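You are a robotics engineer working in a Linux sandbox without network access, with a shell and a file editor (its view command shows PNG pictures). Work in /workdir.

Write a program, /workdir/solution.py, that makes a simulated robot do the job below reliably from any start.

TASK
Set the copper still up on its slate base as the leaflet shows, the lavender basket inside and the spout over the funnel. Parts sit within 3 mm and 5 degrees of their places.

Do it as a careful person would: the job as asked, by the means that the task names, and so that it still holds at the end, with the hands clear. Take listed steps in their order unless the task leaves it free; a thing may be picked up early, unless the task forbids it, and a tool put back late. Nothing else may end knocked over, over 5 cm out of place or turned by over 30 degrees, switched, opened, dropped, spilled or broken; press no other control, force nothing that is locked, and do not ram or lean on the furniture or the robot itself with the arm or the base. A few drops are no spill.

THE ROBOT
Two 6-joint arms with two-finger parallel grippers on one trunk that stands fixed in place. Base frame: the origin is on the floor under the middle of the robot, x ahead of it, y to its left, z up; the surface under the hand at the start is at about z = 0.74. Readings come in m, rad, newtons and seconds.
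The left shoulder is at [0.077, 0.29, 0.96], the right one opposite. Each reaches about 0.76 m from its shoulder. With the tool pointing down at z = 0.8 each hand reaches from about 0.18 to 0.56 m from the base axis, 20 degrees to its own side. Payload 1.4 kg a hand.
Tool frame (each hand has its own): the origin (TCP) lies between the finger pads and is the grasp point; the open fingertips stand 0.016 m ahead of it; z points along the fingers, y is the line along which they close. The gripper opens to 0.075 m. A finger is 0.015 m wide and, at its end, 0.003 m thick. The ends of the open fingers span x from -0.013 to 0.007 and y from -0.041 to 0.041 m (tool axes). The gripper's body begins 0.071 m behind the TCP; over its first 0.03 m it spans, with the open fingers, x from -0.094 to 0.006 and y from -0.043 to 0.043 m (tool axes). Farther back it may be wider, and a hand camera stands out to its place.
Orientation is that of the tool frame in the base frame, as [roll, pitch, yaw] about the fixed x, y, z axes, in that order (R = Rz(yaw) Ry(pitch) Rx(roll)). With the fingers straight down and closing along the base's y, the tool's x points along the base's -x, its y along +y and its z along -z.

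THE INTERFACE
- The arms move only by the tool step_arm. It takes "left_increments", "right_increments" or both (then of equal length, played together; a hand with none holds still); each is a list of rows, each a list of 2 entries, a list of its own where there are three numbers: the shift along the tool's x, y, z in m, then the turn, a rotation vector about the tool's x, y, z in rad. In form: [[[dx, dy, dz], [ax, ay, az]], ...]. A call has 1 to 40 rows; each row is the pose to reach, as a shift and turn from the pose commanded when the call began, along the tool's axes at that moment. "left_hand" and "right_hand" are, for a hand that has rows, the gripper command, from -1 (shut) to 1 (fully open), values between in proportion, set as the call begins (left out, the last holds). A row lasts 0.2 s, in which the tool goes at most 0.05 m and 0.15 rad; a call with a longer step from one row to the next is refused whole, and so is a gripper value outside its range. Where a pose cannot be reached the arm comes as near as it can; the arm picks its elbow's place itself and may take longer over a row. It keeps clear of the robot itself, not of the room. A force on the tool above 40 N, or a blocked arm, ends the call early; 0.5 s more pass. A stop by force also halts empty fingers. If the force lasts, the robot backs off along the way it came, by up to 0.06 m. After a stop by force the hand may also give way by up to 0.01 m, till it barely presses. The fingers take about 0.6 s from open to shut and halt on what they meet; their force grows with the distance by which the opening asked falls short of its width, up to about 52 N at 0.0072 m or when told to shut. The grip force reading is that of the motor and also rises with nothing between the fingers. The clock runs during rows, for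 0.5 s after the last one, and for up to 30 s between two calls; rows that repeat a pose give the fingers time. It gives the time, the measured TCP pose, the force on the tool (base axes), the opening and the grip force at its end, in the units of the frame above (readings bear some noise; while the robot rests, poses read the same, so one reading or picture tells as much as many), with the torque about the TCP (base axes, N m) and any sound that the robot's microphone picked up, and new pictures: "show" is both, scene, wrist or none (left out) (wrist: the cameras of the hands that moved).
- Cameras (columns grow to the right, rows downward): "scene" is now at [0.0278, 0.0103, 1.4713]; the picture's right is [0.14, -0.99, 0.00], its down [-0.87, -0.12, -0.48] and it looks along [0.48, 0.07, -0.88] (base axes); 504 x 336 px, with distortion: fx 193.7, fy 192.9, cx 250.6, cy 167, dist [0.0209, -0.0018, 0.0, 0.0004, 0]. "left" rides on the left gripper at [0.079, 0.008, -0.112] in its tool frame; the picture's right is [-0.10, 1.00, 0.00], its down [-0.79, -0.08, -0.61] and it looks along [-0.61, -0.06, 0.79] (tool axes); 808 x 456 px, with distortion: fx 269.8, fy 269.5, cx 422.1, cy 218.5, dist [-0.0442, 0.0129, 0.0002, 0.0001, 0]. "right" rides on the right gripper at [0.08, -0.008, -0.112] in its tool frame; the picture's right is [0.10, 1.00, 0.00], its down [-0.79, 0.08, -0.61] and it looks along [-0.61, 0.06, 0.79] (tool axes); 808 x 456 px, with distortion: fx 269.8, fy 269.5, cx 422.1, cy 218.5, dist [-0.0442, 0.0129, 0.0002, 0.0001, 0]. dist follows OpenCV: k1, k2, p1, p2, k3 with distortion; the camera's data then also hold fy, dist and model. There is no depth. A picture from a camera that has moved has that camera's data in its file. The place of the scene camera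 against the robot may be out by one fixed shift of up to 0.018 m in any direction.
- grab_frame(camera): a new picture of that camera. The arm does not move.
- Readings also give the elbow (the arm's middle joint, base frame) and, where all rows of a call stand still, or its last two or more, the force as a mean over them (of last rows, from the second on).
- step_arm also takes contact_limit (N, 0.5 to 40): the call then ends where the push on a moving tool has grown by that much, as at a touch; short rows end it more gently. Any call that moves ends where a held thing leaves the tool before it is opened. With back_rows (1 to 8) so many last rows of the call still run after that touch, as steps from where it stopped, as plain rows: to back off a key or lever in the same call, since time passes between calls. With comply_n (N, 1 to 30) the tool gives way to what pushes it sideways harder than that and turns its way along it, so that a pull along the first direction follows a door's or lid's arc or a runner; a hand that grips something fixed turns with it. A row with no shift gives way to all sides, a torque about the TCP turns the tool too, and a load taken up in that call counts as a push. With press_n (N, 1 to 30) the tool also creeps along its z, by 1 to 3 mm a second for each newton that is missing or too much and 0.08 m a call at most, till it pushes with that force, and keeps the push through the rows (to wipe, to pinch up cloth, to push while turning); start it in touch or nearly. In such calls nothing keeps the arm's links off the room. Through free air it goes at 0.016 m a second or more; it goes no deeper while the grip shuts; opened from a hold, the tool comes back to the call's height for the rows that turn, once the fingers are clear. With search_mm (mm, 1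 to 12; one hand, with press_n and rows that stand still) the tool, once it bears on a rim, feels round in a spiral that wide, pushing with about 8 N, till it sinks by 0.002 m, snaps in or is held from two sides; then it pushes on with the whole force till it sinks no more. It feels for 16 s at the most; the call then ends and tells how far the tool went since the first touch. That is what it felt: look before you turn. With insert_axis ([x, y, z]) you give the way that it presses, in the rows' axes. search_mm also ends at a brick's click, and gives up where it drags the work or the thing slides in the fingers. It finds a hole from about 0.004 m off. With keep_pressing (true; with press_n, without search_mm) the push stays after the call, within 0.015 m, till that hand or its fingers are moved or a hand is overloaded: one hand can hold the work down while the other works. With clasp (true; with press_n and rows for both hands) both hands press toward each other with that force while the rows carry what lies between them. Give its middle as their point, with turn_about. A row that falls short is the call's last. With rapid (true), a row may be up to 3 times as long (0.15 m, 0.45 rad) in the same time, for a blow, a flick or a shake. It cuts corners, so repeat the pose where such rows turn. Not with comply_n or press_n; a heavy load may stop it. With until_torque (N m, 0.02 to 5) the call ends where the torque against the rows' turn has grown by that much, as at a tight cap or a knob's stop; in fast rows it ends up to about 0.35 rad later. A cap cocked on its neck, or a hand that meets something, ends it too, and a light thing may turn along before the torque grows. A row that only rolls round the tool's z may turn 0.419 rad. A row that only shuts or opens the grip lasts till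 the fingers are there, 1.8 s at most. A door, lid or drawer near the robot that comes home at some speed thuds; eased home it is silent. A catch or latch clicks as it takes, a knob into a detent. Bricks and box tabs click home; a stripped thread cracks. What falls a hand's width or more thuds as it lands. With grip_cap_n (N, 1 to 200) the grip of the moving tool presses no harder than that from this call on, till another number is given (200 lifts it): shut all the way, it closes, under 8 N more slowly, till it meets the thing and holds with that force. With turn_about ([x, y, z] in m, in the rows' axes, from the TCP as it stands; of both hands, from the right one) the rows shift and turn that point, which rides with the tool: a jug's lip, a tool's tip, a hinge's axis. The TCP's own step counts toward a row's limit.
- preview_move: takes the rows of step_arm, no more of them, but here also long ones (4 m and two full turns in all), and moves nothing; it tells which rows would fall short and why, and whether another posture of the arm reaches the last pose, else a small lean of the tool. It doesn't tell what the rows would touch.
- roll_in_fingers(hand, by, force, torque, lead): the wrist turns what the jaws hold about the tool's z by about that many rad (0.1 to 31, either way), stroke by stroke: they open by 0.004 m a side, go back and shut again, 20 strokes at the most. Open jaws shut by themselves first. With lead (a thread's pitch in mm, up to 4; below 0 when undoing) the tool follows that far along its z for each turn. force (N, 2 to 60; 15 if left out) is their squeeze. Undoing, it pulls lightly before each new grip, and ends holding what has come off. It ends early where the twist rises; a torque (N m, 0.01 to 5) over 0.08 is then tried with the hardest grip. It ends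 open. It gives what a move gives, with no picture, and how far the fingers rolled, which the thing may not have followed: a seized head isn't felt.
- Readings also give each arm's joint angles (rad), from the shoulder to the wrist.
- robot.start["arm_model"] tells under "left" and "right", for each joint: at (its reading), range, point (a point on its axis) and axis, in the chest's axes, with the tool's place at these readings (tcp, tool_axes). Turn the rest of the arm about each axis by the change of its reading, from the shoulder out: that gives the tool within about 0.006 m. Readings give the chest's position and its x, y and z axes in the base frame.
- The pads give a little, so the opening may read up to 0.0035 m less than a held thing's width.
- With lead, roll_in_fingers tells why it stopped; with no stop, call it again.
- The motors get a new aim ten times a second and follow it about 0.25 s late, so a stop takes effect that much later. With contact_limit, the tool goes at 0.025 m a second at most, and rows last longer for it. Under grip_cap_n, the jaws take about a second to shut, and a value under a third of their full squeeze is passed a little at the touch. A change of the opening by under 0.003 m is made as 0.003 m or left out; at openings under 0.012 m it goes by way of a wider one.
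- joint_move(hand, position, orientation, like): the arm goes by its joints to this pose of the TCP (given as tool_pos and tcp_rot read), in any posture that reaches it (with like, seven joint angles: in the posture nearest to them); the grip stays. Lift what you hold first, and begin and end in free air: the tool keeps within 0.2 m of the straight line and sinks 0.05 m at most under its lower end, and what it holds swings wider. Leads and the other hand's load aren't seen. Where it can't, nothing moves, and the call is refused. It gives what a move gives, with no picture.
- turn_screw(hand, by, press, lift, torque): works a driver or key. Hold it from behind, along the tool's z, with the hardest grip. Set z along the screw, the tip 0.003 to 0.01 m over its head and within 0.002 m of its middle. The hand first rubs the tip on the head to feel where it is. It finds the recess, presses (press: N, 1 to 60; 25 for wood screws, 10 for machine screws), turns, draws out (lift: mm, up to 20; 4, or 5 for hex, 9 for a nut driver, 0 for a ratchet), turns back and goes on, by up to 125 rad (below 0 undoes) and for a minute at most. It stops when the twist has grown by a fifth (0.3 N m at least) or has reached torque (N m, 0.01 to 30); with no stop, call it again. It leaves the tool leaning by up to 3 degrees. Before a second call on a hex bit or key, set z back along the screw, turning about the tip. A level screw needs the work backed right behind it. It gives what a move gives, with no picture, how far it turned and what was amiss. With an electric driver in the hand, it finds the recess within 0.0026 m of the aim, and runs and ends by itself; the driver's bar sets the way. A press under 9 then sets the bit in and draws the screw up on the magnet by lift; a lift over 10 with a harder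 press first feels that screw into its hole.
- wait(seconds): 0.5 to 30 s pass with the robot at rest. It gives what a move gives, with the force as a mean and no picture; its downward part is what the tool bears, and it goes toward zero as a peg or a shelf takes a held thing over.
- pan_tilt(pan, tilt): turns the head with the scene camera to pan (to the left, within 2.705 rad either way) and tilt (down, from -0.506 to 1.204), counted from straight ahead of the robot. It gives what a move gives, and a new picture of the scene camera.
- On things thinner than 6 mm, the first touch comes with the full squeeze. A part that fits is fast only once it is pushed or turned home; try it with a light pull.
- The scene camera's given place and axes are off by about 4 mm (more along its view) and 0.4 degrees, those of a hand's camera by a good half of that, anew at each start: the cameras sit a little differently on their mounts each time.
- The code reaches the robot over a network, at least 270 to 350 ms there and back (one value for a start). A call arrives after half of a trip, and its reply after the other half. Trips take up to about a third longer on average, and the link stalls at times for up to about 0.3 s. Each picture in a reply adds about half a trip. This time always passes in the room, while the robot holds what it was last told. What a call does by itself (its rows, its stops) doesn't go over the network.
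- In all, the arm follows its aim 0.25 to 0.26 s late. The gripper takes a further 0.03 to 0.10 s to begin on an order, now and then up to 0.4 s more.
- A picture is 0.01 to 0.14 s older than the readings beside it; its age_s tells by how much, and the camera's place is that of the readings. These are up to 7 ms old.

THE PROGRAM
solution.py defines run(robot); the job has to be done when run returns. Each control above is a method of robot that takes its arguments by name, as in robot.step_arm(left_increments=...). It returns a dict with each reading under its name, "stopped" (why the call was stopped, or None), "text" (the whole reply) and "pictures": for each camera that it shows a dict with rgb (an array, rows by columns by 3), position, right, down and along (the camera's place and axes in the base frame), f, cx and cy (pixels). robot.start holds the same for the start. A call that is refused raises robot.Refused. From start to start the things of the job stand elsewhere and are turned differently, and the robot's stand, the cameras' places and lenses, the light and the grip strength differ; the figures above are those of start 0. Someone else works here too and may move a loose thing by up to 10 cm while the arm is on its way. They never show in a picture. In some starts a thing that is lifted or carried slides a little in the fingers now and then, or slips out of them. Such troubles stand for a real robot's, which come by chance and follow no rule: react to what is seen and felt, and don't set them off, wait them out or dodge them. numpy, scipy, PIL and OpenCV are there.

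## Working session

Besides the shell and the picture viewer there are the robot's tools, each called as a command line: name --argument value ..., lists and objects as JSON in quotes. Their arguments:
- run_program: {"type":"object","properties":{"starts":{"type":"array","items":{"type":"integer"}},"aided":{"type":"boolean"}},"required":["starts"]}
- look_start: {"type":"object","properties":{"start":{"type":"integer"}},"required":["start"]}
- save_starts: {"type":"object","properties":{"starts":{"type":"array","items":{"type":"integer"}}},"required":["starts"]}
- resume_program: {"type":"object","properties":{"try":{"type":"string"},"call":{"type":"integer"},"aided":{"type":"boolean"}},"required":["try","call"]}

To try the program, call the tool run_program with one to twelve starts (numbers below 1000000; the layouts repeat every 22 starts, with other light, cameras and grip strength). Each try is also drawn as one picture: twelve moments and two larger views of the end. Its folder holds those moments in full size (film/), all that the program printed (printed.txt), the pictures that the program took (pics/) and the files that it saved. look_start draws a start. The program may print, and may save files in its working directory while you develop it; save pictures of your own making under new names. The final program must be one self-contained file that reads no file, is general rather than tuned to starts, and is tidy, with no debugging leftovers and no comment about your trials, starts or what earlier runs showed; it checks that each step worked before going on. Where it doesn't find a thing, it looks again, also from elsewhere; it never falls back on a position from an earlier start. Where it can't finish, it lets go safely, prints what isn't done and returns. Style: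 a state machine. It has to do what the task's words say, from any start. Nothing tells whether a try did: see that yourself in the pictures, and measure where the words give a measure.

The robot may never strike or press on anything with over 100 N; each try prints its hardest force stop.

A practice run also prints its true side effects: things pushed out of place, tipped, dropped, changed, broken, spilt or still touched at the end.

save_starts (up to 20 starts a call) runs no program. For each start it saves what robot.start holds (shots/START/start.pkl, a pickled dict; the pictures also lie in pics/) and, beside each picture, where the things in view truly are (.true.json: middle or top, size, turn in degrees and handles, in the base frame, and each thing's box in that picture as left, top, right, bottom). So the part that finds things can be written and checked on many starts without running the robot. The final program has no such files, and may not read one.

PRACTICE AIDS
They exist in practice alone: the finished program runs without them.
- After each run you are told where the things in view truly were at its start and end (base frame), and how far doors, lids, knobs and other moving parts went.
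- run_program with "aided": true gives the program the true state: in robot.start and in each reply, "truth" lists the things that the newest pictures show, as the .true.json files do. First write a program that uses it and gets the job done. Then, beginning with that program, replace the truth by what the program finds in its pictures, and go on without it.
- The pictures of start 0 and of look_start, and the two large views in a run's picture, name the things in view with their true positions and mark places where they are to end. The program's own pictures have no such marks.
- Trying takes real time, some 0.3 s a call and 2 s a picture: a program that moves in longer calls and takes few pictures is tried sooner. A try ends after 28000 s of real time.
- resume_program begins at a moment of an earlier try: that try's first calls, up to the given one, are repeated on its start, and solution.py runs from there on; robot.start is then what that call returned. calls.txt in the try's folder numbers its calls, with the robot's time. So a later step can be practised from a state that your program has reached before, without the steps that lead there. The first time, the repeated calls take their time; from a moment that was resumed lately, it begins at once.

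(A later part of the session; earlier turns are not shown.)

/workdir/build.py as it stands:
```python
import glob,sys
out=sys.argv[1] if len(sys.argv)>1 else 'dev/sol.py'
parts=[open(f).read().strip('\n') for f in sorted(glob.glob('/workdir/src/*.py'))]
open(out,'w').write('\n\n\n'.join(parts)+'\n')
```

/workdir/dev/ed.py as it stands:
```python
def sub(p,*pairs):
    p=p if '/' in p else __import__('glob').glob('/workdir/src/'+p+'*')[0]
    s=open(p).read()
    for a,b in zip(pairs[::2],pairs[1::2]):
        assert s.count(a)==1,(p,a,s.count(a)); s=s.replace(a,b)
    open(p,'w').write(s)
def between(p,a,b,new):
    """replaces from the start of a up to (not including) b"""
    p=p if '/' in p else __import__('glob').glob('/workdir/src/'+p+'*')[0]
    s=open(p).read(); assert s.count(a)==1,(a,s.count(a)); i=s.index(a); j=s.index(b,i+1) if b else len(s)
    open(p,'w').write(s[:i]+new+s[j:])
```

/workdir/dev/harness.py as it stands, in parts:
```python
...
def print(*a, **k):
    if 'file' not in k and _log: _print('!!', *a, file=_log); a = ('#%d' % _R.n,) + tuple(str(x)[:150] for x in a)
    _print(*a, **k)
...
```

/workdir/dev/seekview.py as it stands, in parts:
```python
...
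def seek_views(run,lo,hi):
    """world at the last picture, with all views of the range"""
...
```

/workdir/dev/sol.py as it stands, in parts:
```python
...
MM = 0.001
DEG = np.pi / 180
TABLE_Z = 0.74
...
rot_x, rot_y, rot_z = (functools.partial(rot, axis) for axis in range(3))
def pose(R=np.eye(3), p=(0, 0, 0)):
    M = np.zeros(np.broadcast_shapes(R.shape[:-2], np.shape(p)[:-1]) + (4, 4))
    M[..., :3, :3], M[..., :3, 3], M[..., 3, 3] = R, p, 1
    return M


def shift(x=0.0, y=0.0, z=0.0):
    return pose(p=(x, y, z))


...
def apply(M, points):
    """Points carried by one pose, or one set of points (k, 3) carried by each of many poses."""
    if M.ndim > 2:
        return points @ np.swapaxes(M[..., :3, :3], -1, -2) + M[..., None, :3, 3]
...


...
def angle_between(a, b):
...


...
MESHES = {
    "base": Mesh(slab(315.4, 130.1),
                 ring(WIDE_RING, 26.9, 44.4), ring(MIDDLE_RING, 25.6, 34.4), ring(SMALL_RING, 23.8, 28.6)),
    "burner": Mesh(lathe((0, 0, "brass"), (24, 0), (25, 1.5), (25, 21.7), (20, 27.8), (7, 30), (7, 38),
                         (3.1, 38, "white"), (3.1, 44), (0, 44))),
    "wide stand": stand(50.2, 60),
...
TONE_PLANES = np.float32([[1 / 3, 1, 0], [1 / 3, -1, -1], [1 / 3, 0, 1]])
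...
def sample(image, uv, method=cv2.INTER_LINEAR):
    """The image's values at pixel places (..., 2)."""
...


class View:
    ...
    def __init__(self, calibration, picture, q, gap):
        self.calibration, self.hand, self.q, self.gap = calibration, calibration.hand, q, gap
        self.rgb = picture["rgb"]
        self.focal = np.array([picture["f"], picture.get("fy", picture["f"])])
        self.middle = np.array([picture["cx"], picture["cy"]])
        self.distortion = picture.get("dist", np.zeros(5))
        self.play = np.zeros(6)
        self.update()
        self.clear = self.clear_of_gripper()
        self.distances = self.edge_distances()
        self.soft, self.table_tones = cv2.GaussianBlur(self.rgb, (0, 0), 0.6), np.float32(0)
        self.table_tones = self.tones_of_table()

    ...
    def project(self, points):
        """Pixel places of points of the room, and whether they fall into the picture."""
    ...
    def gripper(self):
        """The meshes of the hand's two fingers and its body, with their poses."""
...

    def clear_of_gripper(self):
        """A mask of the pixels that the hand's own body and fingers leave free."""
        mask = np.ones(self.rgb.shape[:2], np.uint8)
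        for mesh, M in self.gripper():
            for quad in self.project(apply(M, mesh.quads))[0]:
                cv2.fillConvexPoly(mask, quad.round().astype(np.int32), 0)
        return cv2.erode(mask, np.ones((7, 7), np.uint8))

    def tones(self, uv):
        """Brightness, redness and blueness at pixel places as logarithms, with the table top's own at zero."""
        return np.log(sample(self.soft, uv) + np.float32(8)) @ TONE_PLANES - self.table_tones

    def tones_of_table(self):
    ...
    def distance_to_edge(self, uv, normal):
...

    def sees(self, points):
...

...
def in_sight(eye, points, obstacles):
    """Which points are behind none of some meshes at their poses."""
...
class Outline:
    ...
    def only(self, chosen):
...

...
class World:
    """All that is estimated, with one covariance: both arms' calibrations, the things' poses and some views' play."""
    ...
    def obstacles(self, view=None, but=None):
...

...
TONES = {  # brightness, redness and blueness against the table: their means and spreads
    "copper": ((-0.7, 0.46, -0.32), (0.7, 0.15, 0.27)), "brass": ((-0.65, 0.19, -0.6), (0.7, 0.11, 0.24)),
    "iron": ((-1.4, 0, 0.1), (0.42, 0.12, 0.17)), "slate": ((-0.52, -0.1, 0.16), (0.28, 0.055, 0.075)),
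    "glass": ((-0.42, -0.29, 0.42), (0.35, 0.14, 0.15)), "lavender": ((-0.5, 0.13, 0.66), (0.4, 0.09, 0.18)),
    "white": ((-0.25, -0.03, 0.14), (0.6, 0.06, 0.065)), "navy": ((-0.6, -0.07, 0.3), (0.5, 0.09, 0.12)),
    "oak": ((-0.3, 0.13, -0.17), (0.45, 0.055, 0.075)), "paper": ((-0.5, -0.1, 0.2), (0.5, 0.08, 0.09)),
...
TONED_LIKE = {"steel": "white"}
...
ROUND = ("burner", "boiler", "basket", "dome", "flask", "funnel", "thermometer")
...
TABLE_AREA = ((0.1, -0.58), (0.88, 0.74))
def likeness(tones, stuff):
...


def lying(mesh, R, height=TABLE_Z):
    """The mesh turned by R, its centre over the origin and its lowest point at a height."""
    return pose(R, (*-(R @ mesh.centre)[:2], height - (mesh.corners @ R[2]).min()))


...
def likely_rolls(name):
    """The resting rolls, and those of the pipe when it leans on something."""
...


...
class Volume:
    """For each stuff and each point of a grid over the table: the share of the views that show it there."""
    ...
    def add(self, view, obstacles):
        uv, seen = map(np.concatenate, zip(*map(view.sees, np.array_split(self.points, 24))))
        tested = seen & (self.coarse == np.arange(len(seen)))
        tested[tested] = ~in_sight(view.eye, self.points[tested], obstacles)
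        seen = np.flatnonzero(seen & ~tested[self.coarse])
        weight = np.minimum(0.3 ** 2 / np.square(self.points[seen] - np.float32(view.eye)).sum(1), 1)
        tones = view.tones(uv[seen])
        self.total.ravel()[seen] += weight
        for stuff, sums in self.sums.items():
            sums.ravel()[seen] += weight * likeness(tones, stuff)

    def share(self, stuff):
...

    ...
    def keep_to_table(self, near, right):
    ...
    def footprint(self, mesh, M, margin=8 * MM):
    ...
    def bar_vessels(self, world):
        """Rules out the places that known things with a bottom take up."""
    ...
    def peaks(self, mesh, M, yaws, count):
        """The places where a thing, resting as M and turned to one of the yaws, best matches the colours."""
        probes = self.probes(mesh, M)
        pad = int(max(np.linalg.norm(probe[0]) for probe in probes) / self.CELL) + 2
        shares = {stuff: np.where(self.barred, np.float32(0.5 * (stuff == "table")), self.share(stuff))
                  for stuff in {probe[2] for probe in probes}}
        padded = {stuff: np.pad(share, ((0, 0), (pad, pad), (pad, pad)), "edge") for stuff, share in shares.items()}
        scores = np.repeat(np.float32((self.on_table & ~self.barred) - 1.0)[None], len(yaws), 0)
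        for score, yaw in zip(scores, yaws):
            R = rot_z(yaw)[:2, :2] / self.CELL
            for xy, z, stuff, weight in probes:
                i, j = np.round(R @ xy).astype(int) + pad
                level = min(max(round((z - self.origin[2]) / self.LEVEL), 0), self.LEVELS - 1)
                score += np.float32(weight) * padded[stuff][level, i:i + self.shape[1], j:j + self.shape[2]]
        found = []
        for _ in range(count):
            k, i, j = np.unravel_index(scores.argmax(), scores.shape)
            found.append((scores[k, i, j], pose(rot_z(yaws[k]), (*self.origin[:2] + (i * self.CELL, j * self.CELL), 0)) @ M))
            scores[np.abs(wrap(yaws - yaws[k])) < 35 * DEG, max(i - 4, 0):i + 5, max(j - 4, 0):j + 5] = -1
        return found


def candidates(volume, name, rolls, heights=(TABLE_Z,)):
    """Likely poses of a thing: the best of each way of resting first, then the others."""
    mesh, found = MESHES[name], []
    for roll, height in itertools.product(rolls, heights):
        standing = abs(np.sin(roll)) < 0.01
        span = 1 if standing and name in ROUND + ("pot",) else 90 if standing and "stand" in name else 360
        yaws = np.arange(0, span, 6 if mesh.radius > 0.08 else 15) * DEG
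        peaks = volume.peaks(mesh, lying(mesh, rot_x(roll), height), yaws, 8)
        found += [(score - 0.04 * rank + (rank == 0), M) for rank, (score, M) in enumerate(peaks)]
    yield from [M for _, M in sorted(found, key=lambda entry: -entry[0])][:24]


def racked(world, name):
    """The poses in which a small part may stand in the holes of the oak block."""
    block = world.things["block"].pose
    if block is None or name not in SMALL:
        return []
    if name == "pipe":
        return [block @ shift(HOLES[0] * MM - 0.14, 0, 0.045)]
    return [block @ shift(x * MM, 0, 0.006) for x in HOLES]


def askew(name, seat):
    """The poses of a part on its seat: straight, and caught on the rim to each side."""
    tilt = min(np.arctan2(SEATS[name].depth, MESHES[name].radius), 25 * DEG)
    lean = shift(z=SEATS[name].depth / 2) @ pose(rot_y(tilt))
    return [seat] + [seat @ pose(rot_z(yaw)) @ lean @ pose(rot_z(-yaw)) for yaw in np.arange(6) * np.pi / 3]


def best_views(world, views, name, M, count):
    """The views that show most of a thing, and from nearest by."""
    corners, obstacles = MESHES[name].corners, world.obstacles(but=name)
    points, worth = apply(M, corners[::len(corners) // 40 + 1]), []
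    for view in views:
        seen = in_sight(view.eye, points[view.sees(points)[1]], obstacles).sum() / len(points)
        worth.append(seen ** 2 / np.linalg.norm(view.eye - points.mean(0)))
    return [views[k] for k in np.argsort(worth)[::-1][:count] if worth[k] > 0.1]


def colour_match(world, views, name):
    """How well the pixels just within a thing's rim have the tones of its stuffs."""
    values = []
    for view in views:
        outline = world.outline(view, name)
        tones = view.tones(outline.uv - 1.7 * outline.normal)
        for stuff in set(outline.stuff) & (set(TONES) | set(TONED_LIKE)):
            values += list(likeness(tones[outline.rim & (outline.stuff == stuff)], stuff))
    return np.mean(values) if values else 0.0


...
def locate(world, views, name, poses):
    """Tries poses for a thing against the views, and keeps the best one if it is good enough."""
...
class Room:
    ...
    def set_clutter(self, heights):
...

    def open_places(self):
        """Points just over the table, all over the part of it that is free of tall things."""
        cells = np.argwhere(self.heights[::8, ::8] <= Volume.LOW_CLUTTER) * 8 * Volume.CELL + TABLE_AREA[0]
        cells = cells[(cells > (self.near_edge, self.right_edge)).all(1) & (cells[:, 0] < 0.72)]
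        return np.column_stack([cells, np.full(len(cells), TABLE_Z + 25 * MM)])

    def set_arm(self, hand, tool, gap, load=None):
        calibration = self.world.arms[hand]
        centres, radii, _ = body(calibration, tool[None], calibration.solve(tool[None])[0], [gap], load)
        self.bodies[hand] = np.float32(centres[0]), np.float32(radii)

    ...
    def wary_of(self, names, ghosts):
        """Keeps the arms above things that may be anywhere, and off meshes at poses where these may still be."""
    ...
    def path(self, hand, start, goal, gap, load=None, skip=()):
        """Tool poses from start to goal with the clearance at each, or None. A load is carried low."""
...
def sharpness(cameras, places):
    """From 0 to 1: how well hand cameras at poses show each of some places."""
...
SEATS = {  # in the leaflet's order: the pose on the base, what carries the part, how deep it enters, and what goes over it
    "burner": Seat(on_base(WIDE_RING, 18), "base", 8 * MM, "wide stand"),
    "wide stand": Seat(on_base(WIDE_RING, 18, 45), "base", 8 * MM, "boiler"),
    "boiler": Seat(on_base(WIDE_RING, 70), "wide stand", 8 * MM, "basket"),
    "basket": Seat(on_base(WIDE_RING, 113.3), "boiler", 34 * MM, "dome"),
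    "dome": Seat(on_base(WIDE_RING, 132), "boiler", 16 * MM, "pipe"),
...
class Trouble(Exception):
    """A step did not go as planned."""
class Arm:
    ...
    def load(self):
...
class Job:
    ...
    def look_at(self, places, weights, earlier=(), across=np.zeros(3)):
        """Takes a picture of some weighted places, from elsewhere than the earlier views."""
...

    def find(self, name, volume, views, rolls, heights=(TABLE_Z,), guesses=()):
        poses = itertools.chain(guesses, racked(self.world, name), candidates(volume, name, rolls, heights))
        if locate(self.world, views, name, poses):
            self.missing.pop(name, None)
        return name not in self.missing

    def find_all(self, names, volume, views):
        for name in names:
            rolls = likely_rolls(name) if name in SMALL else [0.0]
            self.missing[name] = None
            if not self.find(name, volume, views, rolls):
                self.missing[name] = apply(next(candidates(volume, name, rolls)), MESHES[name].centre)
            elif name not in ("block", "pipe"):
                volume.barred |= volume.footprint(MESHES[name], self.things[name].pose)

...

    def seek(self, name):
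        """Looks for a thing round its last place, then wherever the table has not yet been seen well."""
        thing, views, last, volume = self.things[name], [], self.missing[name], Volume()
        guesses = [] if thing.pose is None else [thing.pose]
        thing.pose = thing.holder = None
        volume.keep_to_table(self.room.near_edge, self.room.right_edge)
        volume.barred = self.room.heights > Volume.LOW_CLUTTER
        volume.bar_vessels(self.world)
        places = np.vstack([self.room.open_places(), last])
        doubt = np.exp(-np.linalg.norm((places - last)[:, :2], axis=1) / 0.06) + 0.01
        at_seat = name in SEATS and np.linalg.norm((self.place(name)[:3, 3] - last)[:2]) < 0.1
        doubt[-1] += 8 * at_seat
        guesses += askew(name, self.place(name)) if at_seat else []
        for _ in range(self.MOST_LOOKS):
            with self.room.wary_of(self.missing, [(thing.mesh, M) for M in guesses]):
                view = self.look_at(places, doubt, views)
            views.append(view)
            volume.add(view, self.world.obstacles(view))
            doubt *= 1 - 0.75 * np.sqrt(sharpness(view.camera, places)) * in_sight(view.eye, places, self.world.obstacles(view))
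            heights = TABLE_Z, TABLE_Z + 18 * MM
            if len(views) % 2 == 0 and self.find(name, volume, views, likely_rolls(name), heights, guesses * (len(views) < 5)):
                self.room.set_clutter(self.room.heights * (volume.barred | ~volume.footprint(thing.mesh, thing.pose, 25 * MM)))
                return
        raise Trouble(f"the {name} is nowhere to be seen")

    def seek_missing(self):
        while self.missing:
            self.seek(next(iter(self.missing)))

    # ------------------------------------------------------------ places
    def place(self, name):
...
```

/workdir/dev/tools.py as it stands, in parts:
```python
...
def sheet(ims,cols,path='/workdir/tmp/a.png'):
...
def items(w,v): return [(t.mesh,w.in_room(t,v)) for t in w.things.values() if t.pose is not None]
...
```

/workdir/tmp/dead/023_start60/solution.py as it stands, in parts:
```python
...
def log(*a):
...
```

```bash
cd /workdir && cat dev/ed.py && cat > tmp/e1.py <<'E'
from ed import *
sub('40','''        self.clear = self.clear_of_gripper()
''','''        self.clear = 1 - self.mask(np.concatenate([apply(M, mesh.quads) for mesh, M in self.gripper()]))
        self.usual = np.zeros(self.clear.shape, np.float32)  # how much each pixel looks like what is known to be there
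''')
between('40','    def clear_of_gripper','    def tones(self','''    def mask(self, quads):
        """Ones at the pixels that some quads of the room cover, and a little beyond."""
        mask = np.zeros(self.rgb.shape[:2], np.uint8)
        for quad in self.project(quads)[0]:
            cv2.fillConvexPoly(mask, quad.round().astype(np.int32), 1)
        return cv2.dilate(mask, np.ones((7, 7), np.uint8))

''')
sub('40','''    def tones(self, uv):
        """Brightness, redness and blueness at pixel places as logarithms, with the table top's own at zero."""
        return np.log(sample(self.soft, uv) + np.float32(8)) @ TONE_PLANES - self.table_tones
''','''    def tones(self, uv=None):
        """Brightness, redness and blueness, of all pixels or at some places, as logarithms with the table top's at zero."""
        return np.log((self.soft if uv is None else sample(self.soft, uv)) + np.float32(8)) @ TONE_PLANES - self.table_tones
''')
sub('50','''def lying(mesh''','''def toned(mesh):
    """Those stuffs of a mesh that have a known colour."""
    return sorted(set(mesh.stuff) & {*TONES, *TONED_LIKE})


def explain(view, obstacles, open_places):
    """Notes where a view shows the colours of the table, of known things, or of paper beyond the open part of the table."""
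    tones, tile = view.tones(), 16 * MM * np.array([(-1, -1, 0), (1, -1, 0), (1, 1, 0), (-1, 1, 0)])
    beyond = 1 - view.mask((open_places * (1, 1, 0) + TABLE_Z * Z)[:, None] + tile)
    view.usual = np.maximum(likeness(tones, "table"), likeness(tones, "paper") * beyond)
    for mesh, M in obstacles:
        for stuff in toned(mesh):
            there = view.mask(apply(M, mesh.quads[mesh.stuff == stuff])) > 0
            view.usual[there] = np.maximum(view.usual[there], likeness(tones[there], stuff))


def lying(mesh''')
sub('50','''        tones = view.tones(uv[seen])
        self.total.ravel()[seen] += weight
        for stuff, sums in self.sums.items():
            sums.ravel()[seen] += weight * likeness(tones, stuff)
''','''        tones, usual = view.tones(uv[seen]), sample(view.usual, uv[seen])
        self.total.ravel()[seen] += weight
        for stuff, sums in self.sums.items():
            likes = np.maximum(likeness(tones, stuff), usual)
            sums.ravel()[seen] += weight * (likes if stuff == "table" else likes - usual)
''')
sub('50','''def candidates(volume''','''    def blobs(self, mesh):
        """The middles of the spots that have most of a mesh's colours, with their strengths; the strongest first."""
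        own = np.max([self.share(TONED_LIKE.get(stuff, stuff)) for stuff in toned(mesh)], 0) * (self.on_table & ~self.barred)
        size = mesh.radius / 2.5 / np.array([self.LEVEL, self.CELL, self.CELL])
        score = ndimage.gaussian_filter(own, size) - 0.7 * ndimage.gaussian_filter(own, 2 * size * (0, 1, 1) + size * (1, 0, 0))
        tops = np.flatnonzero(score == ndimage.maximum_filter(score, (2 * self.LEVELS, 15, 15)))
        tops = tops[np.argsort(-score.ravel()[tops])]
        return self.points[tops].astype(float), score.ravel()[tops]


def candidates(volume''')
sub('50','''        return found


    def blobs''','''        return found

    def blobs''')
sub('50','''def racked(''','''def tumbled(world, views, name, centre):
    """Poses of a thing near some place and in any attitude that best match the edges and colours."""
    mesh, found = MESHES[name], []
    k = np.arange(200 if name in ROUND + ("pot",) else 500)
    attitudes = rot_z(2.4 * k) @ rot_x(np.arccos(np.linspace(1, -1, len(k)))) @ rot_z(k)
    shifts = np.mgrid[-20:21:4, -20:21:4, -24:25:4].reshape(3, -1).T * MM
    views = best_views(world, views, name, shift(*centre - mesh.centre), 4)
    owns = [np.maximum(np.max([likeness(view.tones(), stuff) for stuff in toned(mesh)], 0) - view.usual, 0) for view in views]
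    for M in pose(attitudes, centre - attitudes @ mesh.centre):
        ways = shifts[apply(M, mesh.corners)[:, 2].min() + shifts[:, 2] > TABLE_Z - 5 * MM]
        merits = np.zeros(len(ways))
        for view, own in zip(views, owns):
            outline = world.outline(view, name, M, 8)
            if len(outline.only(outline.rim)):
                uv = np.float32(outline.uv) + np.float32(view.project(centre + ways)[0] - view.project(centre)[0])[:, None]
                step = np.float32(3 * outline.normal)
                near = 1 / (1 + (view.distance_to_edge(uv, outline.normal) / 2.5) ** 2)
                merits += (near - 0.4 + sample(own, uv - step) - sample(own, uv + step)).sum(1)
        if len(ways):
            found.append((merits.max(), shift(*ways[merits.argmax()]) @ M))
    yield from [M for merit, M in sorted(found, key=lambda entry: -entry[0])[:6] if merit > 0]


def racked(''')
sub('50',"for stuff in set(outline.stuff) & (set(TONES) | set(TONED_LIKE)):","for stuff in toned(MESHES[name]):")
E
./py tmp/e1.py && python build.py && cat > tmp/sk2.py <<'E'
from seekview import *
S=pickle.load(open('/workdir/tmp/seeks.pkl','rb'))
def case(k,n=None):
    c=S[k]; j,w,V,T=seek_views(c['run'],c['obs'][0],c['obs'][:n][-1]); name=c['name']; w.things[name].pose=w.things[name].holder=None
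    t=c['truth'] or dict(centre=[.226,.12,.785],tilt=180)
    return j,w,V,name,np.array(t['centre']),t['tilt']
def true_centre(name,M):
    return apply(M,MESHES[name].centre)
if __name__=='__main__':
  for a in sys.argv[1:]:
    k,n=map(int,a.split(':')); j,w,V,name,c,tilt=case(k,n); mesh=MESHES[name]; t0=time.time()
    vol=Volume(); vol.keep_to_table(j.room.near_edge,j.room.right_edge); vol.barred=j.room.heights>Volume.LOW_CLUTTER; vol.bar_vessels(w)
    for v in V: explain(v,w.obstacles(v),j.room.open_places()); vol.add(v,w.obstacles(v))
    t1=time.time(); P,s=vol.blobs(mesh); d=np.linalg.norm((P-c)[:,:2],axis=1); r=np.flatnonzero(d<.04)
    C=[np.linalg.norm(apply(M,mesh.centre)-c)<.012 for M in candidates(vol,name,likely_rolls(name),(TABLE_Z,TABLE_Z+.018))]
    print(a,name,tilt,'seen',sum(v.sees(c[None])[1][0] and in_sight(v.eye,c[None],w.obstacles())[0] for v in V),'blobs',s[:4],'rank',r[:1],'off',((P[r[:1]]-c)*1e3).round(),'cand',np.flatnonzero(C)[:1],'%.0fs'%(t1-t0),end=' ')
    t1=time.time(); centre=P[r[0]] if len(r) and c[2]<.85 else apply(j.place(name),mesh.centre) if c[2]>.85 else None
    if centre is not None: print([(round(np.linalg.norm(apply(M,mesh.centre)-c)*1e3),round(angle_between(M[:3,2],Z)/DEG)) for M in tumbled(w,V,name,centre)],'%.0fs'%(time.time()-t1),end='')
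    print(flush=True)
E
printf '%s\n' 25:2 25:4 26:2 29:2 29:4 35:2 35:4 35:8 37:2 37:4 43:2 43:4 43:8 54:2 54:4 54:8 59:2 59:4 59:8 24:2 41:2 16:32| xargs -P2 -n1 ./py tmp/sk2.py
```

```text
def sub(p,*pairs):
    p=p if '/' in p else __import__('glob').glob('/workdir/src/'+p+'*')[0]
    s=open(p).read()
    for a,b in zip(pairs[::2],pairs[1::2]):
        assert s.count(a)==1,(p,a,s.count(a)); s=s.replace(a,b)
    open(p,'w').write(s)
def between(p,a,b,new):
    """replaces from the start of a up to (not including) b"""
    p=p if '/' in p else __import__('glob').glob('/workdir/src/'+p+'*')[0]
    s=open(p).read(); assert s.count(a)==1,(a,s.count(a)); i=s.index(a); j=s.index(b,i+1) if b else len(s)
    open(p,'w').write(s[:i]+new+s[j:])
25:2 boiler 48 seen 2 blobs [0.18 0.14 0.14 0.07] rank [0] off [[ 13. -31. -55.]] cand [] 1s [] 1s
25:4 boiler 48 seen 4 blobs [0.19 0.14 0.07 0.05] rank [0] off [[ 17. -19. -46.]] cand [] 2s [(22, 180), (28, 0)] 3s
26:2 boiler 48 seen 2 blobs [0.22 0.09 0.09 0.06] rank [0] off [[ 21. -11. -55.]] cand [] 1s [] 1s
29:2 dome 28 seen 2 blobs [0.21 0.14 0.14 0.13] rank [] off [] cand [] 1s [(23, 101), (28, 108), (23, 113), (33, 117), (28, 68), (32, 73)] 3s
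29:4 dome 28 seen 4 blobs [0.18 0.14 0.14 0.11] rank [] off [] cand [] 2s [(28, 108), (33, 117), (34, 104), (37, 140), (28, 68), (23, 113)] 5s
35:2 funnel 57 seen 2 blobs [0.28 0.24 0.2  0.2 ] rank [8] off [[4. 3. 8.]] cand [] 1s [(3, 53), (6, 67), (6, 75), (5, 59), (4, 43), (9, 87)] 2s
35:4 funnel 57 seen 4 blobs [0.29 0.27 0.26 0.22] rank [7] off [[0. 3. 8.]] cand [3] 1s [(5, 53), (3, 62), (3, 67), (4, 43), (6, 75), (5, 59)] 4s
35:8 funnel 57 seen 8 blobs [0.31 0.3  0.3  0.26] rank [8] off [[4. 3. 8.]] cand [] 4s [(5, 53), (1, 67), (3, 62), (4, 43), (6, 75), (5, 59)] 3s
37:2 pot 90 seen 2 blobs [0.32 0.06 0.05 0.04] rank [0] off [[  6.   7. -30.]] cand [19] 1s [(19, 134), (16, 129)] 1s
43:2 dome 180 seen 0 blobs [0.17 0.1  0.04 0.03] rank [] off [] cand [] 1s 
37:4 pot 90 seen 3 blobs [0.26 0.05 0.04 0.03] rank [0] off [[  2.  11. -30.]] cand [] 2s [(20, 134), (20, 129)] 2s
43:4 dome 180 seen 1 blobs [0.17 0.1  0.1  0.08] rank [] off [] cand [] 2s 
54:2 funnel 57 seen 2 blobs [0.28 0.21 0.21 0.18] rank [5] off [[-7. -1. -1.]] cand [] 1s [(4, 61), (4, 46), (4, 94), (4, 82), (8, 75), (2, 56)] 1s
43:8 dome 180 seen 4 blobs [0.17 0.08 0.08 0.06] rank [] off [] cand [] 4s 
54:4 funnel 57 seen 2 blobs [0.31 0.25 0.22 0.21] rank [9] off [[-7. -1. -1.]] cand [] 2s [(4, 61), (4, 46), (4, 94), (4, 82), (8, 75), (8, 53)] 2s
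59:2 funnel 57 seen 2 blobs [0.24 0.23 0.19 0.16] rank [2] off [[ -6.  18. -10.]] cand [23] 1s [(3, 48), (7, 54), (18, 58), (3, 63), (19, 49), (17, 143)] 1s
54:8 funnel 57 seen 6 blobs [0.32 0.3  0.3  0.27] rank [12] off [[-7. -1. -1.]] cand [] 4s [(3, 61), (2, 56), (4, 53), (4, 46), (3, 82), (15, 16)] 3s
59:4 funnel 57 seen 3 blobs [0.27 0.21 0.18 0.17] rank [2] off [[-6. 14. -1.]] cand [] 1s [(3, 48), (3, 57), (3, 63), (4, 71), (6, 37), (7, 54)] 2s
59:8 funnel 57 seen 6 blobs [0.3  0.27 0.25 0.21] rank [6] off [[-6. 14.  8.]] cand [] 3s [(5, 57), (3, 63), (3, 48), (5, 71), (6, 42), (6, 54)] 2s
24:2 tall stand 79 seen 2 blobs [0.21 0.11 0.08 0.03] rank [0] off [[ 13.  -2. -45.]] cand [0] 1s [] 3s
41:2 thermometer 96 seen 2 blobs [0.26 0.24 0.23 0.23] rank [10] off [[10. 12. -6.]] cand [] 1s [(3, 97), (3, 105), (3, 90), (7, 82), (10, 80), (7, 113)] 1s
16:32 thermometer 96 seen 5 blobs [0.24 0.21 0.2  0.2 ] rank [] off [] cand [] 14s 
```

```bash
cd /workdir && cat > tmp/sk3.py <<'E'
from sk2 import *
ims=[]
for a in sys.argv[1:]:
    k,n=map(int,a.split(':')); j,w,V,name,c,tilt=case(k,n); mesh=MESHES[name]
    vol=Volume(); vol.keep_to_table(j.room.near_edge,j.room.right_edge); vol.barred=j.room.heights>Volume.LOW_CLUTTER; vol.bar_vessels(w)
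    for v in V: explain(v,w.obstacles(v),j.room.open_places()); vol.add(v,w.obstacles(v))
    P,s=vol.blobs(mesh); print((P[:8]*1e3).round().astype(int).tolist(),c)
    for v in V[:2]:
        own=np.maximum(np.max([likeness(v.tones(),st) for st in toned(mesh)],0)-v.usual,0)
        ims+=[cv2.resize(v.rgb,(600,338),interpolation=cv2.INTER_AREA),cv2.resize((np.dstack([own,own,v.usual*.6+own*.4])*255).astype(np.uint8),(600,338),interpolation=cv2.INTER_AREA)]
sheet(ims,2)
E
cd tmp && ../py tmp/sk3.py 35:4 2>&1 || (cd /workdir && cat py)
```

```text
[[592, 144, 743], [604, 36, 743], [592, 300, 743], [552, 200, 797], [536, -8, 779], [428, -72, 833], [480, 272, 833], [268, 52, 761]] [0.27 0.05 0.75]
```

View /workdir/tmp/a.png

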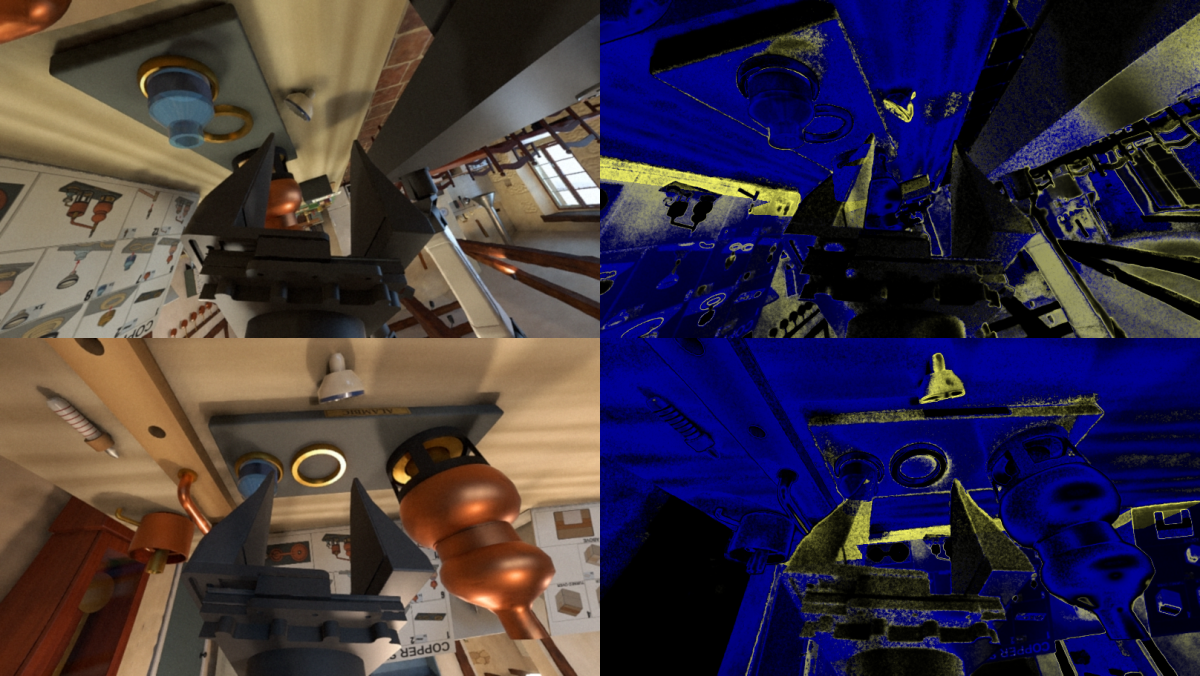

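```bash
cd /workdir && cat > tmp/e2.py <<'E'
from ed import *
between('50','def explain(','def lying(','''def explain(view, obstacles, bare_places):
    """Notes where a view shows the colours of the table, of known things also in shade, or of paper beyond the bare table."""
    tones, tile = view.tones(), 16 * MM * np.array([(-1, -1, 0), (1, -1, 0), (1, 1, 0), (-1, 1, 0)])
    beyond = 1 - view.mask(bare_places[:, None] + tile, -9)
    view.usual = np.maximum(likeness(tones, "table"), beyond * np.maximum(likeness(tones, "paper"), likeness(tones, "white")))
    for mesh, M in obstacles:
        for stuff in toned(mesh):
            there = view.mask(apply(M, mesh.quads[mesh.stuff == stuff])) > 0
            lit = np.maximum(likeness(tones[there], stuff), likeness(tones[there] + np.float32([0.6, 0, 0]), stuff))
            view.usual[there] = np.maximum(view.usual[there], lit)


''')
sub('50','''    tones, tile = view.tones(), 16 * MM * np.array([(-1, -1, 0), (1, -1, 0), (1, 1, 0), (-1, 1, 0)])
    beyond = 1 - view.mask(bare_places[:, None] + tile, -9)
''','''    tones, tile = view.tones(), 16 * MM * np.array([(-1, -1, 0), (1, -1, 0), (1, 1, 0), (-1, 1, 0)])
    beyond = ndimage.maximum_filter(1 - view.mask(bare_places[:, None] + tile), 9)
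''')
between('60','    def open_places','    def set_arm','''    def open_places(self, clutter):
        """Points all over the part of the table top whose clutter is no higher than some height."""
        cells = np.argwhere(ndimage.maximum_filter(self.heights, 8)[::8, ::8] <= clutter) * 8 * Volume.CELL + TABLE_AREA[0]
        cells = cells[(cells > (self.near_edge, self.right_edge)).all(1)]
        return np.column_stack([cells, np.full(len(cells), TABLE_Z)])

''')
between('50','def tumbled(','def racked(','''def tumbled(world, views, name, spot):
    """Poses of a thing in any attitude, near a spot and at most a little above it, that best match the edges and colours."""
    mesh, found = MESHES[name], []
    k = np.arange(200 if name in ROUND + ("pot",) else 500)
    attitudes = rot_z(2.4 * k) @ rot_x(np.arccos(np.linspace(1, -1, len(k)))) @ rot_z(k)
    shifts = np.mgrid[-32:33:4, -32:33:4, 0:21:5].reshape(3, -1).T * MM
    views = best_views(world, views, name, shift(*spot), 4)
    owns = [np.maximum(np.max([likeness(view.tones(), stuff) for stuff in toned(mesh)], 0) - view.usual, 0) for view in views]
    for R in attitudes:
        M, merits = shift(*spot[:2]) @ lying(mesh, R, spot[2]), np.zeros(len(shifts))
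        centre = apply(M, mesh.centre)
        for view, own in zip(views, owns):
            outline = world.outline(view, name, M, 8)
            if len(outline.only(outline.rim)):
                uv = np.float32(outline.uv) + np.float32(view.project(centre + shifts)[0] - view.project(centre)[0])[:, None]
                step = np.float32(3 * outline.normal)
                near = 1 / (1 + (view.distance_to_edge(uv, outline.normal) / 2.5) ** 2)
                merits += (near - 0.4 + sample(own, uv - step) - sample(own, uv + step)).sum(1)
        found.append((merits.max(), shift(*shifts[merits.argmax()]) @ M))
    yield from [M for merit, M in sorted(found, key=lambda entry: -entry[0])[:6] if merit > 0]


''')
sub('tmp/sk2.py','j.room.open_places()','j.room.open_places(0)',"centre=P[r[0]] if len(r) and c[2]<.85 else apply(j.place(name),mesh.centre) if","centre=np.r_[P[r[0],:2],TABLE_Z] if len(r) and c[2]<.85 else j.place(name)[:3,3] if")
sub('tmp/sk3.py','j.room.open_places()','j.room.open_places(0)')
E
./py tmp/e2.py && python build.py && printf '%s\n' 25:2 25:4 26:2 29:2 29:4 35:2 35:4 35:8 37:2 37:4 43:8 43:16 45:2 54:2 54:4 54:8 59:2 59:4 59:8 24:2 41:2 16:32| xargs -P2 -n1 ./py tmp/sk2.py; ./py tmp/sk3.py 25:2 29:2
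```

```text
25:2 boiler 48 seen 2 blobs [0.18 0.14 0.14 0.07] rank [0] off [[ 13. -31. -55.]] cand [] 1s [(2, 38), (10, 30), (9, 42), (13, 166), (9, 142), (9, 157)] 3s
26:2 boiler 48 seen 2 blobs [0.22 0.09 0.09 0.06] rank [0] off [[ 21. -11. -55.]] cand [8] 1s [(5, 38), (3, 49), (13, 134), (1, 45), (14, 140), (6, 30)] 2s
25:4 boiler 48 seen 4 blobs [0.19 0.14 0.07 0.05] rank [0] off [[ 17. -19. -46.]] cand [15] 2s [(3, 55), (4, 49), (2, 38), (11, 140), (12, 130), (4, 30)] 6s
29:2 dome 28 seen 2 blobs [0.21 0.14 0.14 0.13] rank [] off [] cand [] 1s [(13, 126), (10, 34), (33, 77), (29, 143), (33, 62), (4, 16)] 3s
29:4 dome 28 seen 4 blobs [0.18 0.14 0.14 0.11] rank [] off [] cand [] 2s [(6, 0), (4, 16), (9, 28), (8, 93), (9, 34), (7, 80)] 4s
35:2 funnel 57 seen 2 blobs [0.2  0.16 0.15 0.1 ] rank [1] off [[4. 3. 8.]] cand [0] 1s [(3, 53), (6, 75), (3, 67), (5, 62), (2, 43), (1, 59)] 1s
35:4 funnel 57 seen 4 blobs [0.16 0.16 0.14 0.1 ] rank [1] off [[0. 3. 8.]] cand [0] 1s [(3, 53), (3, 62), (3, 67), (22, 146), (1, 59), (5, 75)] 3s
35:8 funnel 57 seen 8 blobs [0.16 0.13 0.13 0.11] rank [0] off [[4. 3. 8.]] cand [0] 4s [(1, 53), (3, 62), (3, 67), (6, 75), (16, 123), (1, 59)] 3s
37:2 pot 90 seen 2 blobs [0.32 0.06 0.05 0.04] rank [0] off [[  6.   7. -30.]] cand [19] 1s [(21, 94), (20, 92), (28, 85), (15, 125), (15, 87), (16, 100)] 2s
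43:8 dome 180 seen 4 blobs [0.17 0.08 0.08 0.06] rank [] off [] cand [] 3s 
37:4 pot 90 seen 3 blobs [0.26 0.05 0.04 0.04] rank [0] off [[  2.  11. -30.]] cand [] 1s [(21, 94), (28, 85), (20, 92), (15, 87), (20, 115), (11, 89)] 4s
45:2 dome 180 seen 0 blobs [0.12 0.08 0.04 0.03] rank [] off [] cand [] 1s 
54:2 funnel 57 seen 2 blobs [0.17 0.12 0.12 0.1 ] rank [0] off [[-7. -1. -1.]] cand [0] 1s [(4, 82), (5, 46), (13, 94), (4, 61), (12, 119), (7, 75)] 1s
43:16 dome 180 seen 8 blobs [0.18 0.08 0.08 0.07] rank [] off [] cand [] 8s 
54:4 funnel 57 seen 2 blobs [0.17 0.16 0.14 0.14] rank [0] off [[-7. -1. -1.]] cand [0] 2s [(4, 82), (13, 94), (5, 46), (4, 61), (7, 75), (6, 115)] 2s
59:2 funnel 57 seen 2 blobs [0.19 0.13 0.11 0.11] rank [0] off [[ -6.  18. -10.]] cand [1] 1s [(3, 48), (3, 63), (18, 58), (13, 106), (16, 143), (3, 57)] 2s
54:8 funnel 57 seen 6 blobs [0.3  0.29 0.23 0.17] rank [5] off [[-7. -5. -1.]] cand [0] 4s [(3, 46), (14, 16), (2, 56), (7, 75), (4, 61), (4, 82)] 3s
59:4 funnel 57 seen 3 blobs [0.18 0.13 0.13 0.11] rank [0] off [[-6. 14. -1.]] cand [2] 2s [(3, 57), (3, 63), (3, 48), (19, 135), (4, 71), (20, 162)] 2s
59:8 funnel 57 seen 6 blobs [0.19 0.14 0.13 0.12] rank [0] off [[-6. 14.  8.]] cand [1] 3s [(3, 57), (3, 48), (3, 63), (6, 54), (4, 71), (7, 66)] 3s
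41:2 thermometer 96 seen 2 blobs [0.19 0.19 0.18 0.15] rank [6] off [[10. 12. -6.]] cand [11] 1s [(2, 90), (4, 97), (6, 105), (3, 82), (19, 87), (6, 75)] 1s
24:2 tall stand 79 seen 2 blobs [0.19 0.08 0.06 0.02] rank [0] off [[ 13.  -2. -45.]] cand [7] 1s [(7, 76), (5, 101), (4, 105), (5, 73), (5, 81), (7, 84)] 10s
16:32 thermometer 96 seen 5 blobs [0.24 0.16 0.1  0.08] rank [] off [] cand [14] 12s 
[[572, 188, 743], [768, -224, 833], [724, -140, 833], [668, 68, 833], [876, -128, 815], [560, 340, 743], [688, 168, 797], [496, 692, 833]] [0.56 0.22 0.8 ]
[[508, -32, 833], [496, -292, 833], [460, 396, 743], [432, 308, 833], [620, -280, 743], [368, -192, 833], [548, 328, 743], [580, 532, 743]] [0.36 0.2  0.92]
```

View /workdir/tmp/a.png

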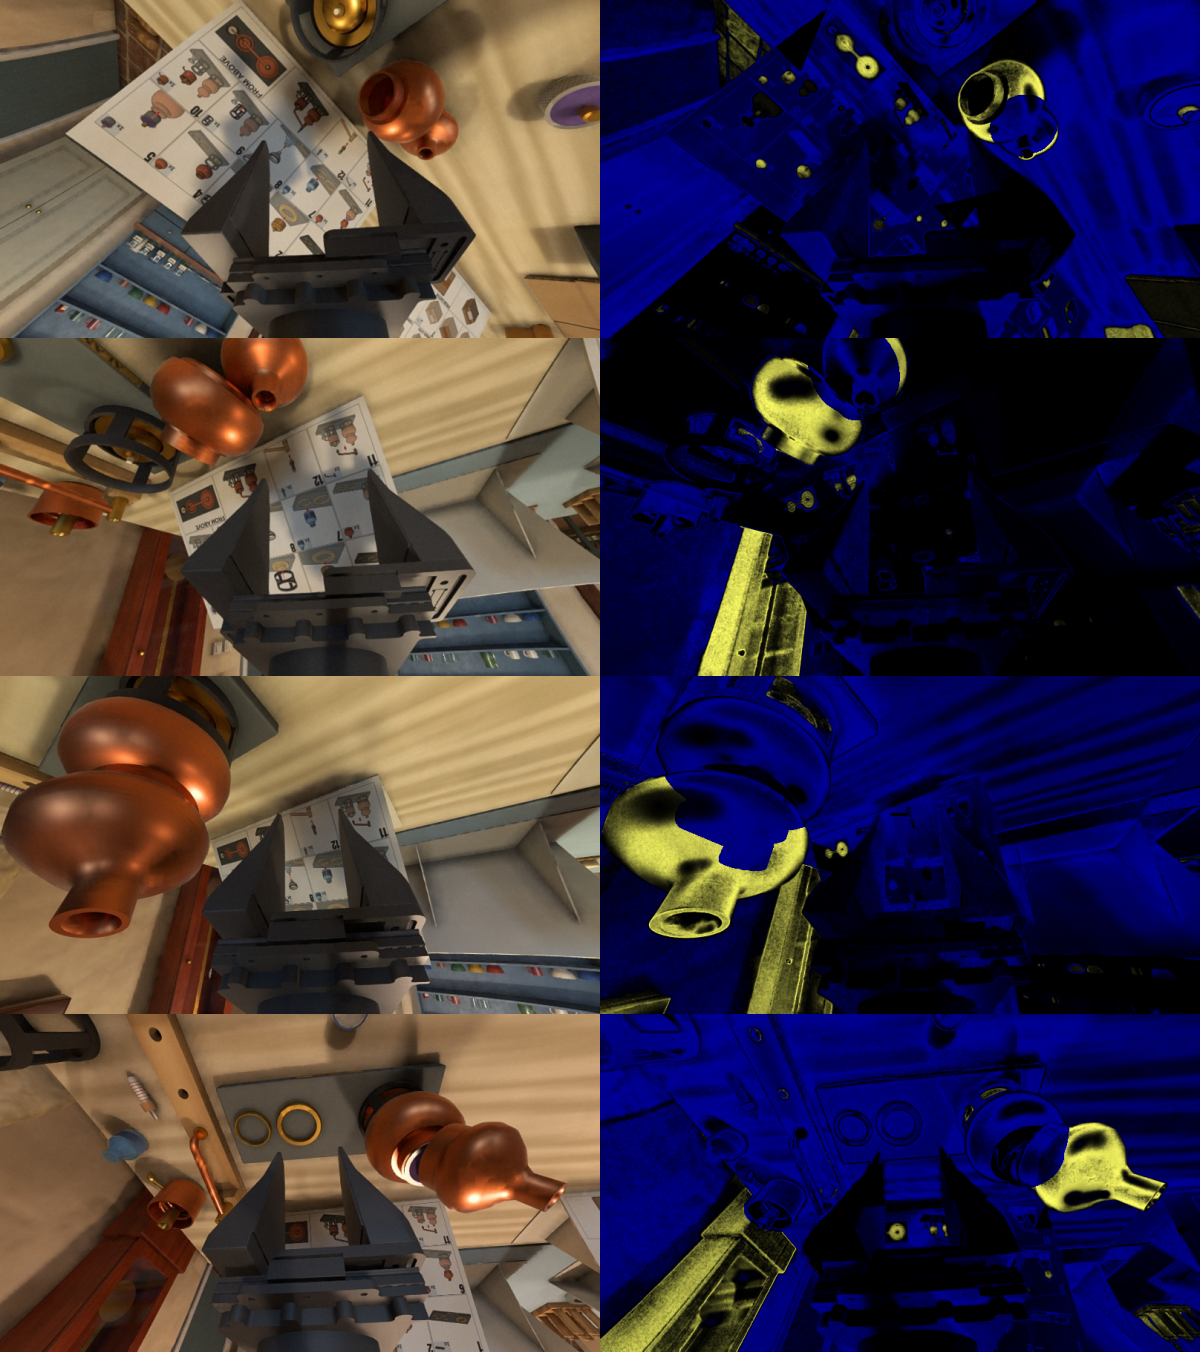

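```bash
cd /workdir && cat > tmp/e3.py <<'E'
from ed import *
between('50','    def blobs(','def candidates(','''    def blobs(self, mesh, near):
        """The spots on the table that have most of a mesh's colours over them; those near some place count more."""
        levels, size = slice(int(1.2 * mesh.radius / self.LEVEL) + 1), mesh.radius / 2.5 / self.CELL
        own = np.max([self.share(TONED_LIKE.get(stuff, stuff))[levels] for stuff in toned(mesh)], 0).mean(0)
        own *= self.on_table & ~self.barred
        score = ndimage.gaussian_filter(own, size) - 0.7 * ndimage.gaussian_filter(own, 2 * size)
        tops = np.flatnonzero((score == ndimage.maximum_filter(score, 15)) & (score > 0.04))
        score = score.ravel()[tops] / (0.4 + np.linalg.norm(self.places[tops] - near[:2], axis=1))
        return [np.r_[self.places[k], TABLE_Z] for k in tops[np.argsort(-score)[:2]]]


''')
sub('50','''    yield from [M for merit, M in sorted(found, key=lambda entry: -entry[0])[:6] if merit > 0]
''','''    found = [M for merit, M in sorted(found, key=lambda entry: -entry[0]) if merit > 0]
    for _ in range(6):
        yield from found[:1]
        found = [M for M in found if angle_between(M[:3, 2], found[0][:3, 2]) > 20 * DEG]
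''')
between('50','def askew(','def best_views','')
between('80','    def find(self','    def find_all','''    def find(self, name, views, *poses):
        if locate(self.world, views, name, itertools.chain(racked(self.world, name), *poses)):
            self.missing.pop(name, None)
        return name not in self.missing

''')
sub('80','if not self.find(name, volume, views, rolls):','if not self.find(name, views, candidates(volume, name, rolls)):')
between('80','    def seek(self','    def seek_missing','''    def seek(self, name):
        """Looks for a thing round its last place, then wherever the table has not yet been seen well."""
        world, thing, views, last, volume = self.world, self.things[name], [], self.missing[name], Volume()
        at_seat = name in SEATS and np.linalg.norm((self.place(name)[:3, 3] - last)[:2]) < 0.1
        guesses = [M for M in (thing.pose, self.place(name) if at_seat else None) if M is not None]
        thing.pose = thing.holder = None
        volume.keep_to_table(self.room.near_edge, self.room.right_edge)
        volume.barred = self.room.heights > Volume.LOW_CLUTTER
        volume.bar_vessels(world)
        places = self.room.open_places(Volume.LOW_CLUTTER) + 25 * MM * Z
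        places = np.vstack([places[places[:, 0] < 0.72], last])
        doubt = np.exp(-np.linalg.norm((places - last)[:, :2], axis=1) / 0.06) + 0.01
        doubt[-1] += 8 * at_seat
        while len(views) < self.MOST_LOOKS:
            for _ in range(2):
                with self.room.wary_of(self.missing, [(thing.mesh, shift(z=z) @ M) for M in guesses for z in (0, 12 * MM)]):
                    view = self.look_at(places, doubt, views)
                views.append(view)
                explain(view, world.obstacles(view), self.room.open_places(0))
                volume.add(view, world.obstacles(view))
                doubt *= 1 - 0.75 * np.sqrt(sharpness(view.camera, places)) * in_sight(view.eye, places, world.obstacles(view))
            spots = [M[:3, 3] for M in guesses[-1:] if at_seat] + volume.blobs(thing.mesh, last)
            resting = candidates(volume, name, likely_rolls(name), (TABLE_Z, TABLE_Z + 18 * MM))
            if self.find(name, views, guesses, resting, *(tumbled(world, views, name, spot) for spot in spots)):
                self.room.set_clutter(self.room.heights * (volume.barred | ~volume.footprint(thing.mesh, thing.pose, 25 * MM)))
                return
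        raise Trouble(f"the {name} is nowhere to be seen")

''')
E
./py tmp/e3.py && python build.py && cat > tmp/sk4.py <<'E'
"""end-to-end seek on logged views"""
from sk2 import *
import sol
SC=[]
_cm,_sup=sol.colour_match,World.support
def cm(w,v,n):
    r=_cm(w,v,n); SC.append(LAST[0]+.5*r); return r
LAST=[0]
def sup(s,v,n,M=None):
    r=_sup(s,v,n,M); LAST[0]=r[0]*min(1,r[1]/40); return r
sol.colour_match,World.support=cm,sup
def last_place(c):
    fs=[f for f in sorted(glob.glob('/workdir/runs/'+c['run']+'/state*.pkl')) if int(os.path.basename(f)[5:9])<=c['obs'][0] and f.endswith('_plan.pkl')]
    s=pickle.load(open(fs[-1],'rb')) if fs else None
    return (s['job']['missing'].get(c['name']),s['world'][2][c['name']][0]) if s else (None,None)
for a in sys.argv[1:]:
    k,n=(list(map(int,a.split(':')))+[12])[:2]; j,w,V,name,c,tilt=case(k,n); mesh=MESHES[name]; t0=time.time()
    last,M0=last_place(S[k]); j.missing={name:c+(.05,.05,0) if last is None else last}; w.things[name].pose=M0
    it=iter(V); used=[]
    def look(*a):
        v=next(it); used.append(v); return v
    j.look_at=look; f0=j.find; log=[]
    def find(*a):
        SC.clear(); r=f0(*a); log.append('%.2f@%d/%d'%(max(SC,default=0),np.argmax(SC) if SC else 0,len(SC))); return r
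    j.find=find
    try: j.seek(name); M=w.things[name].pose; res='err %.0f tilt %.0f'%(np.linalg.norm(apply(M,mesh.centre)-c)*1e3,angle_between(M[:3,2],Z)/DEG)+' at %s'%(apply(M,mesh.centre)*1e3).round()
    except (StopIteration,Trouble): res='NOT FOUND'
    print(a,name,tilt,'last %.0f mm off'%(np.linalg.norm((last-c)[:2])*1e3 if last is not None else -1),len(used),res,*log,'%.0fs'%(time.time()-t0),flush=True)
E
printf '%s\n' 24 25 26 29 30 31 35 36 37 41 43 44 45 46 54 55 56 58 59 60 11 22 40 | xargs -P2 -n1 ./py tmp/sk4.py
```

```text
25 boiler 48 last 33 mm off 2 err 1 tilt 48 at [559. 220. 798.] 1.16@31/32 11s
24 tall stand 79 last 94 mm off 2 err 2 tilt 101 at [ 320. -172.  788.] 1.07@36/38 17s
26 boiler 48 last 33 mm off 2 err 0 tilt 48 at [559. 219. 798.] 1.13@31/34 9s
29 dome 28 last 30 mm off 2 err 2 tilt 28 at [360. 207. 918.] 1.16@27/28 8s
30 dome 28 last 30 mm off 2 err 2 tilt 28 at [360. 207. 918.] 1.20@27/28 9s
35 funnel 57 last 30 mm off 2 err 1 tilt 58 at [268.  50. 753.] 1.10@3/6 3s
36 funnel 57 last 30 mm off 2 err 1 tilt 58 at [267.  50. 753.] 1.12@4/6 2s
37 pot 90 last 152 mm off 2 err 3 tilt 90 at [ 585. -238.  770.] 1.05@36/38 16s
41 thermometer 96 last 142 mm off 2 err 0 tilt 96 at [450. 164. 749.] 1.10@13/17 3s
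43 dome 180 last 170 mm off 2 err 88 tilt 36 at [224. 208. 791.] 1.01@32/35 9s
44 dome 180 last 170 mm off 2 err 93 tilt 179 at [225. 213. 783.] 1.21@32/33 9s
45 dome 180 last 170 mm off 2 err 94 tilt 8 at [224. 213. 800.] 1.05@5/7 2s
46 dome 180 last 98 mm off 2 err 93 tilt 180 at [225. 213. 782.] 1.28@25/26 7s
54 funnel 57 last 96 mm off 2 err 2 tilt 58 at [275.  31. 771.] 1.17@2/3 2s
55 funnel 57 last 96 mm off 2 err 2 tilt 58 at [275.  31. 771.] 1.24@3/4 3s
56 funnel 57 last 96 mm off 2 err 2 tilt 57 at [276.  31. 771.] 1.20@1/2 2s
58 funnel 57 last 96 mm off 2 err 10 tilt 58 at [281.  27. 764.] 1.16@34/35 6s
59 funnel 57 last 54 mm off 2 err 2 tilt 57 at [246.  80. 753.] 1.15@14/15 3s
60 funnel 57 last 54 mm off 2 err 2 tilt 57 at [246.  80. 753.] 1.10@10/13 3s
31 dome 28 last 30 mm off 12 NOT FOUND 0.79@39/45 0.62@25/39 0.75@33/39 0.61@26/33 0.57@26/39 0.65@38/39 110s
22 pipe 91 last 49 mm off 2 err 2 tilt 91 at [ 550. -224.  750.] 1.24@2/3 11s
40 pipe 0 last 1 mm off 2 err 1 tilt 0 at [ 435. -172.  786.] 1.25@0/1 1s
11 pipe 91 last 69 mm off 2 NOT FOUND 0.84@32/36 26s
```

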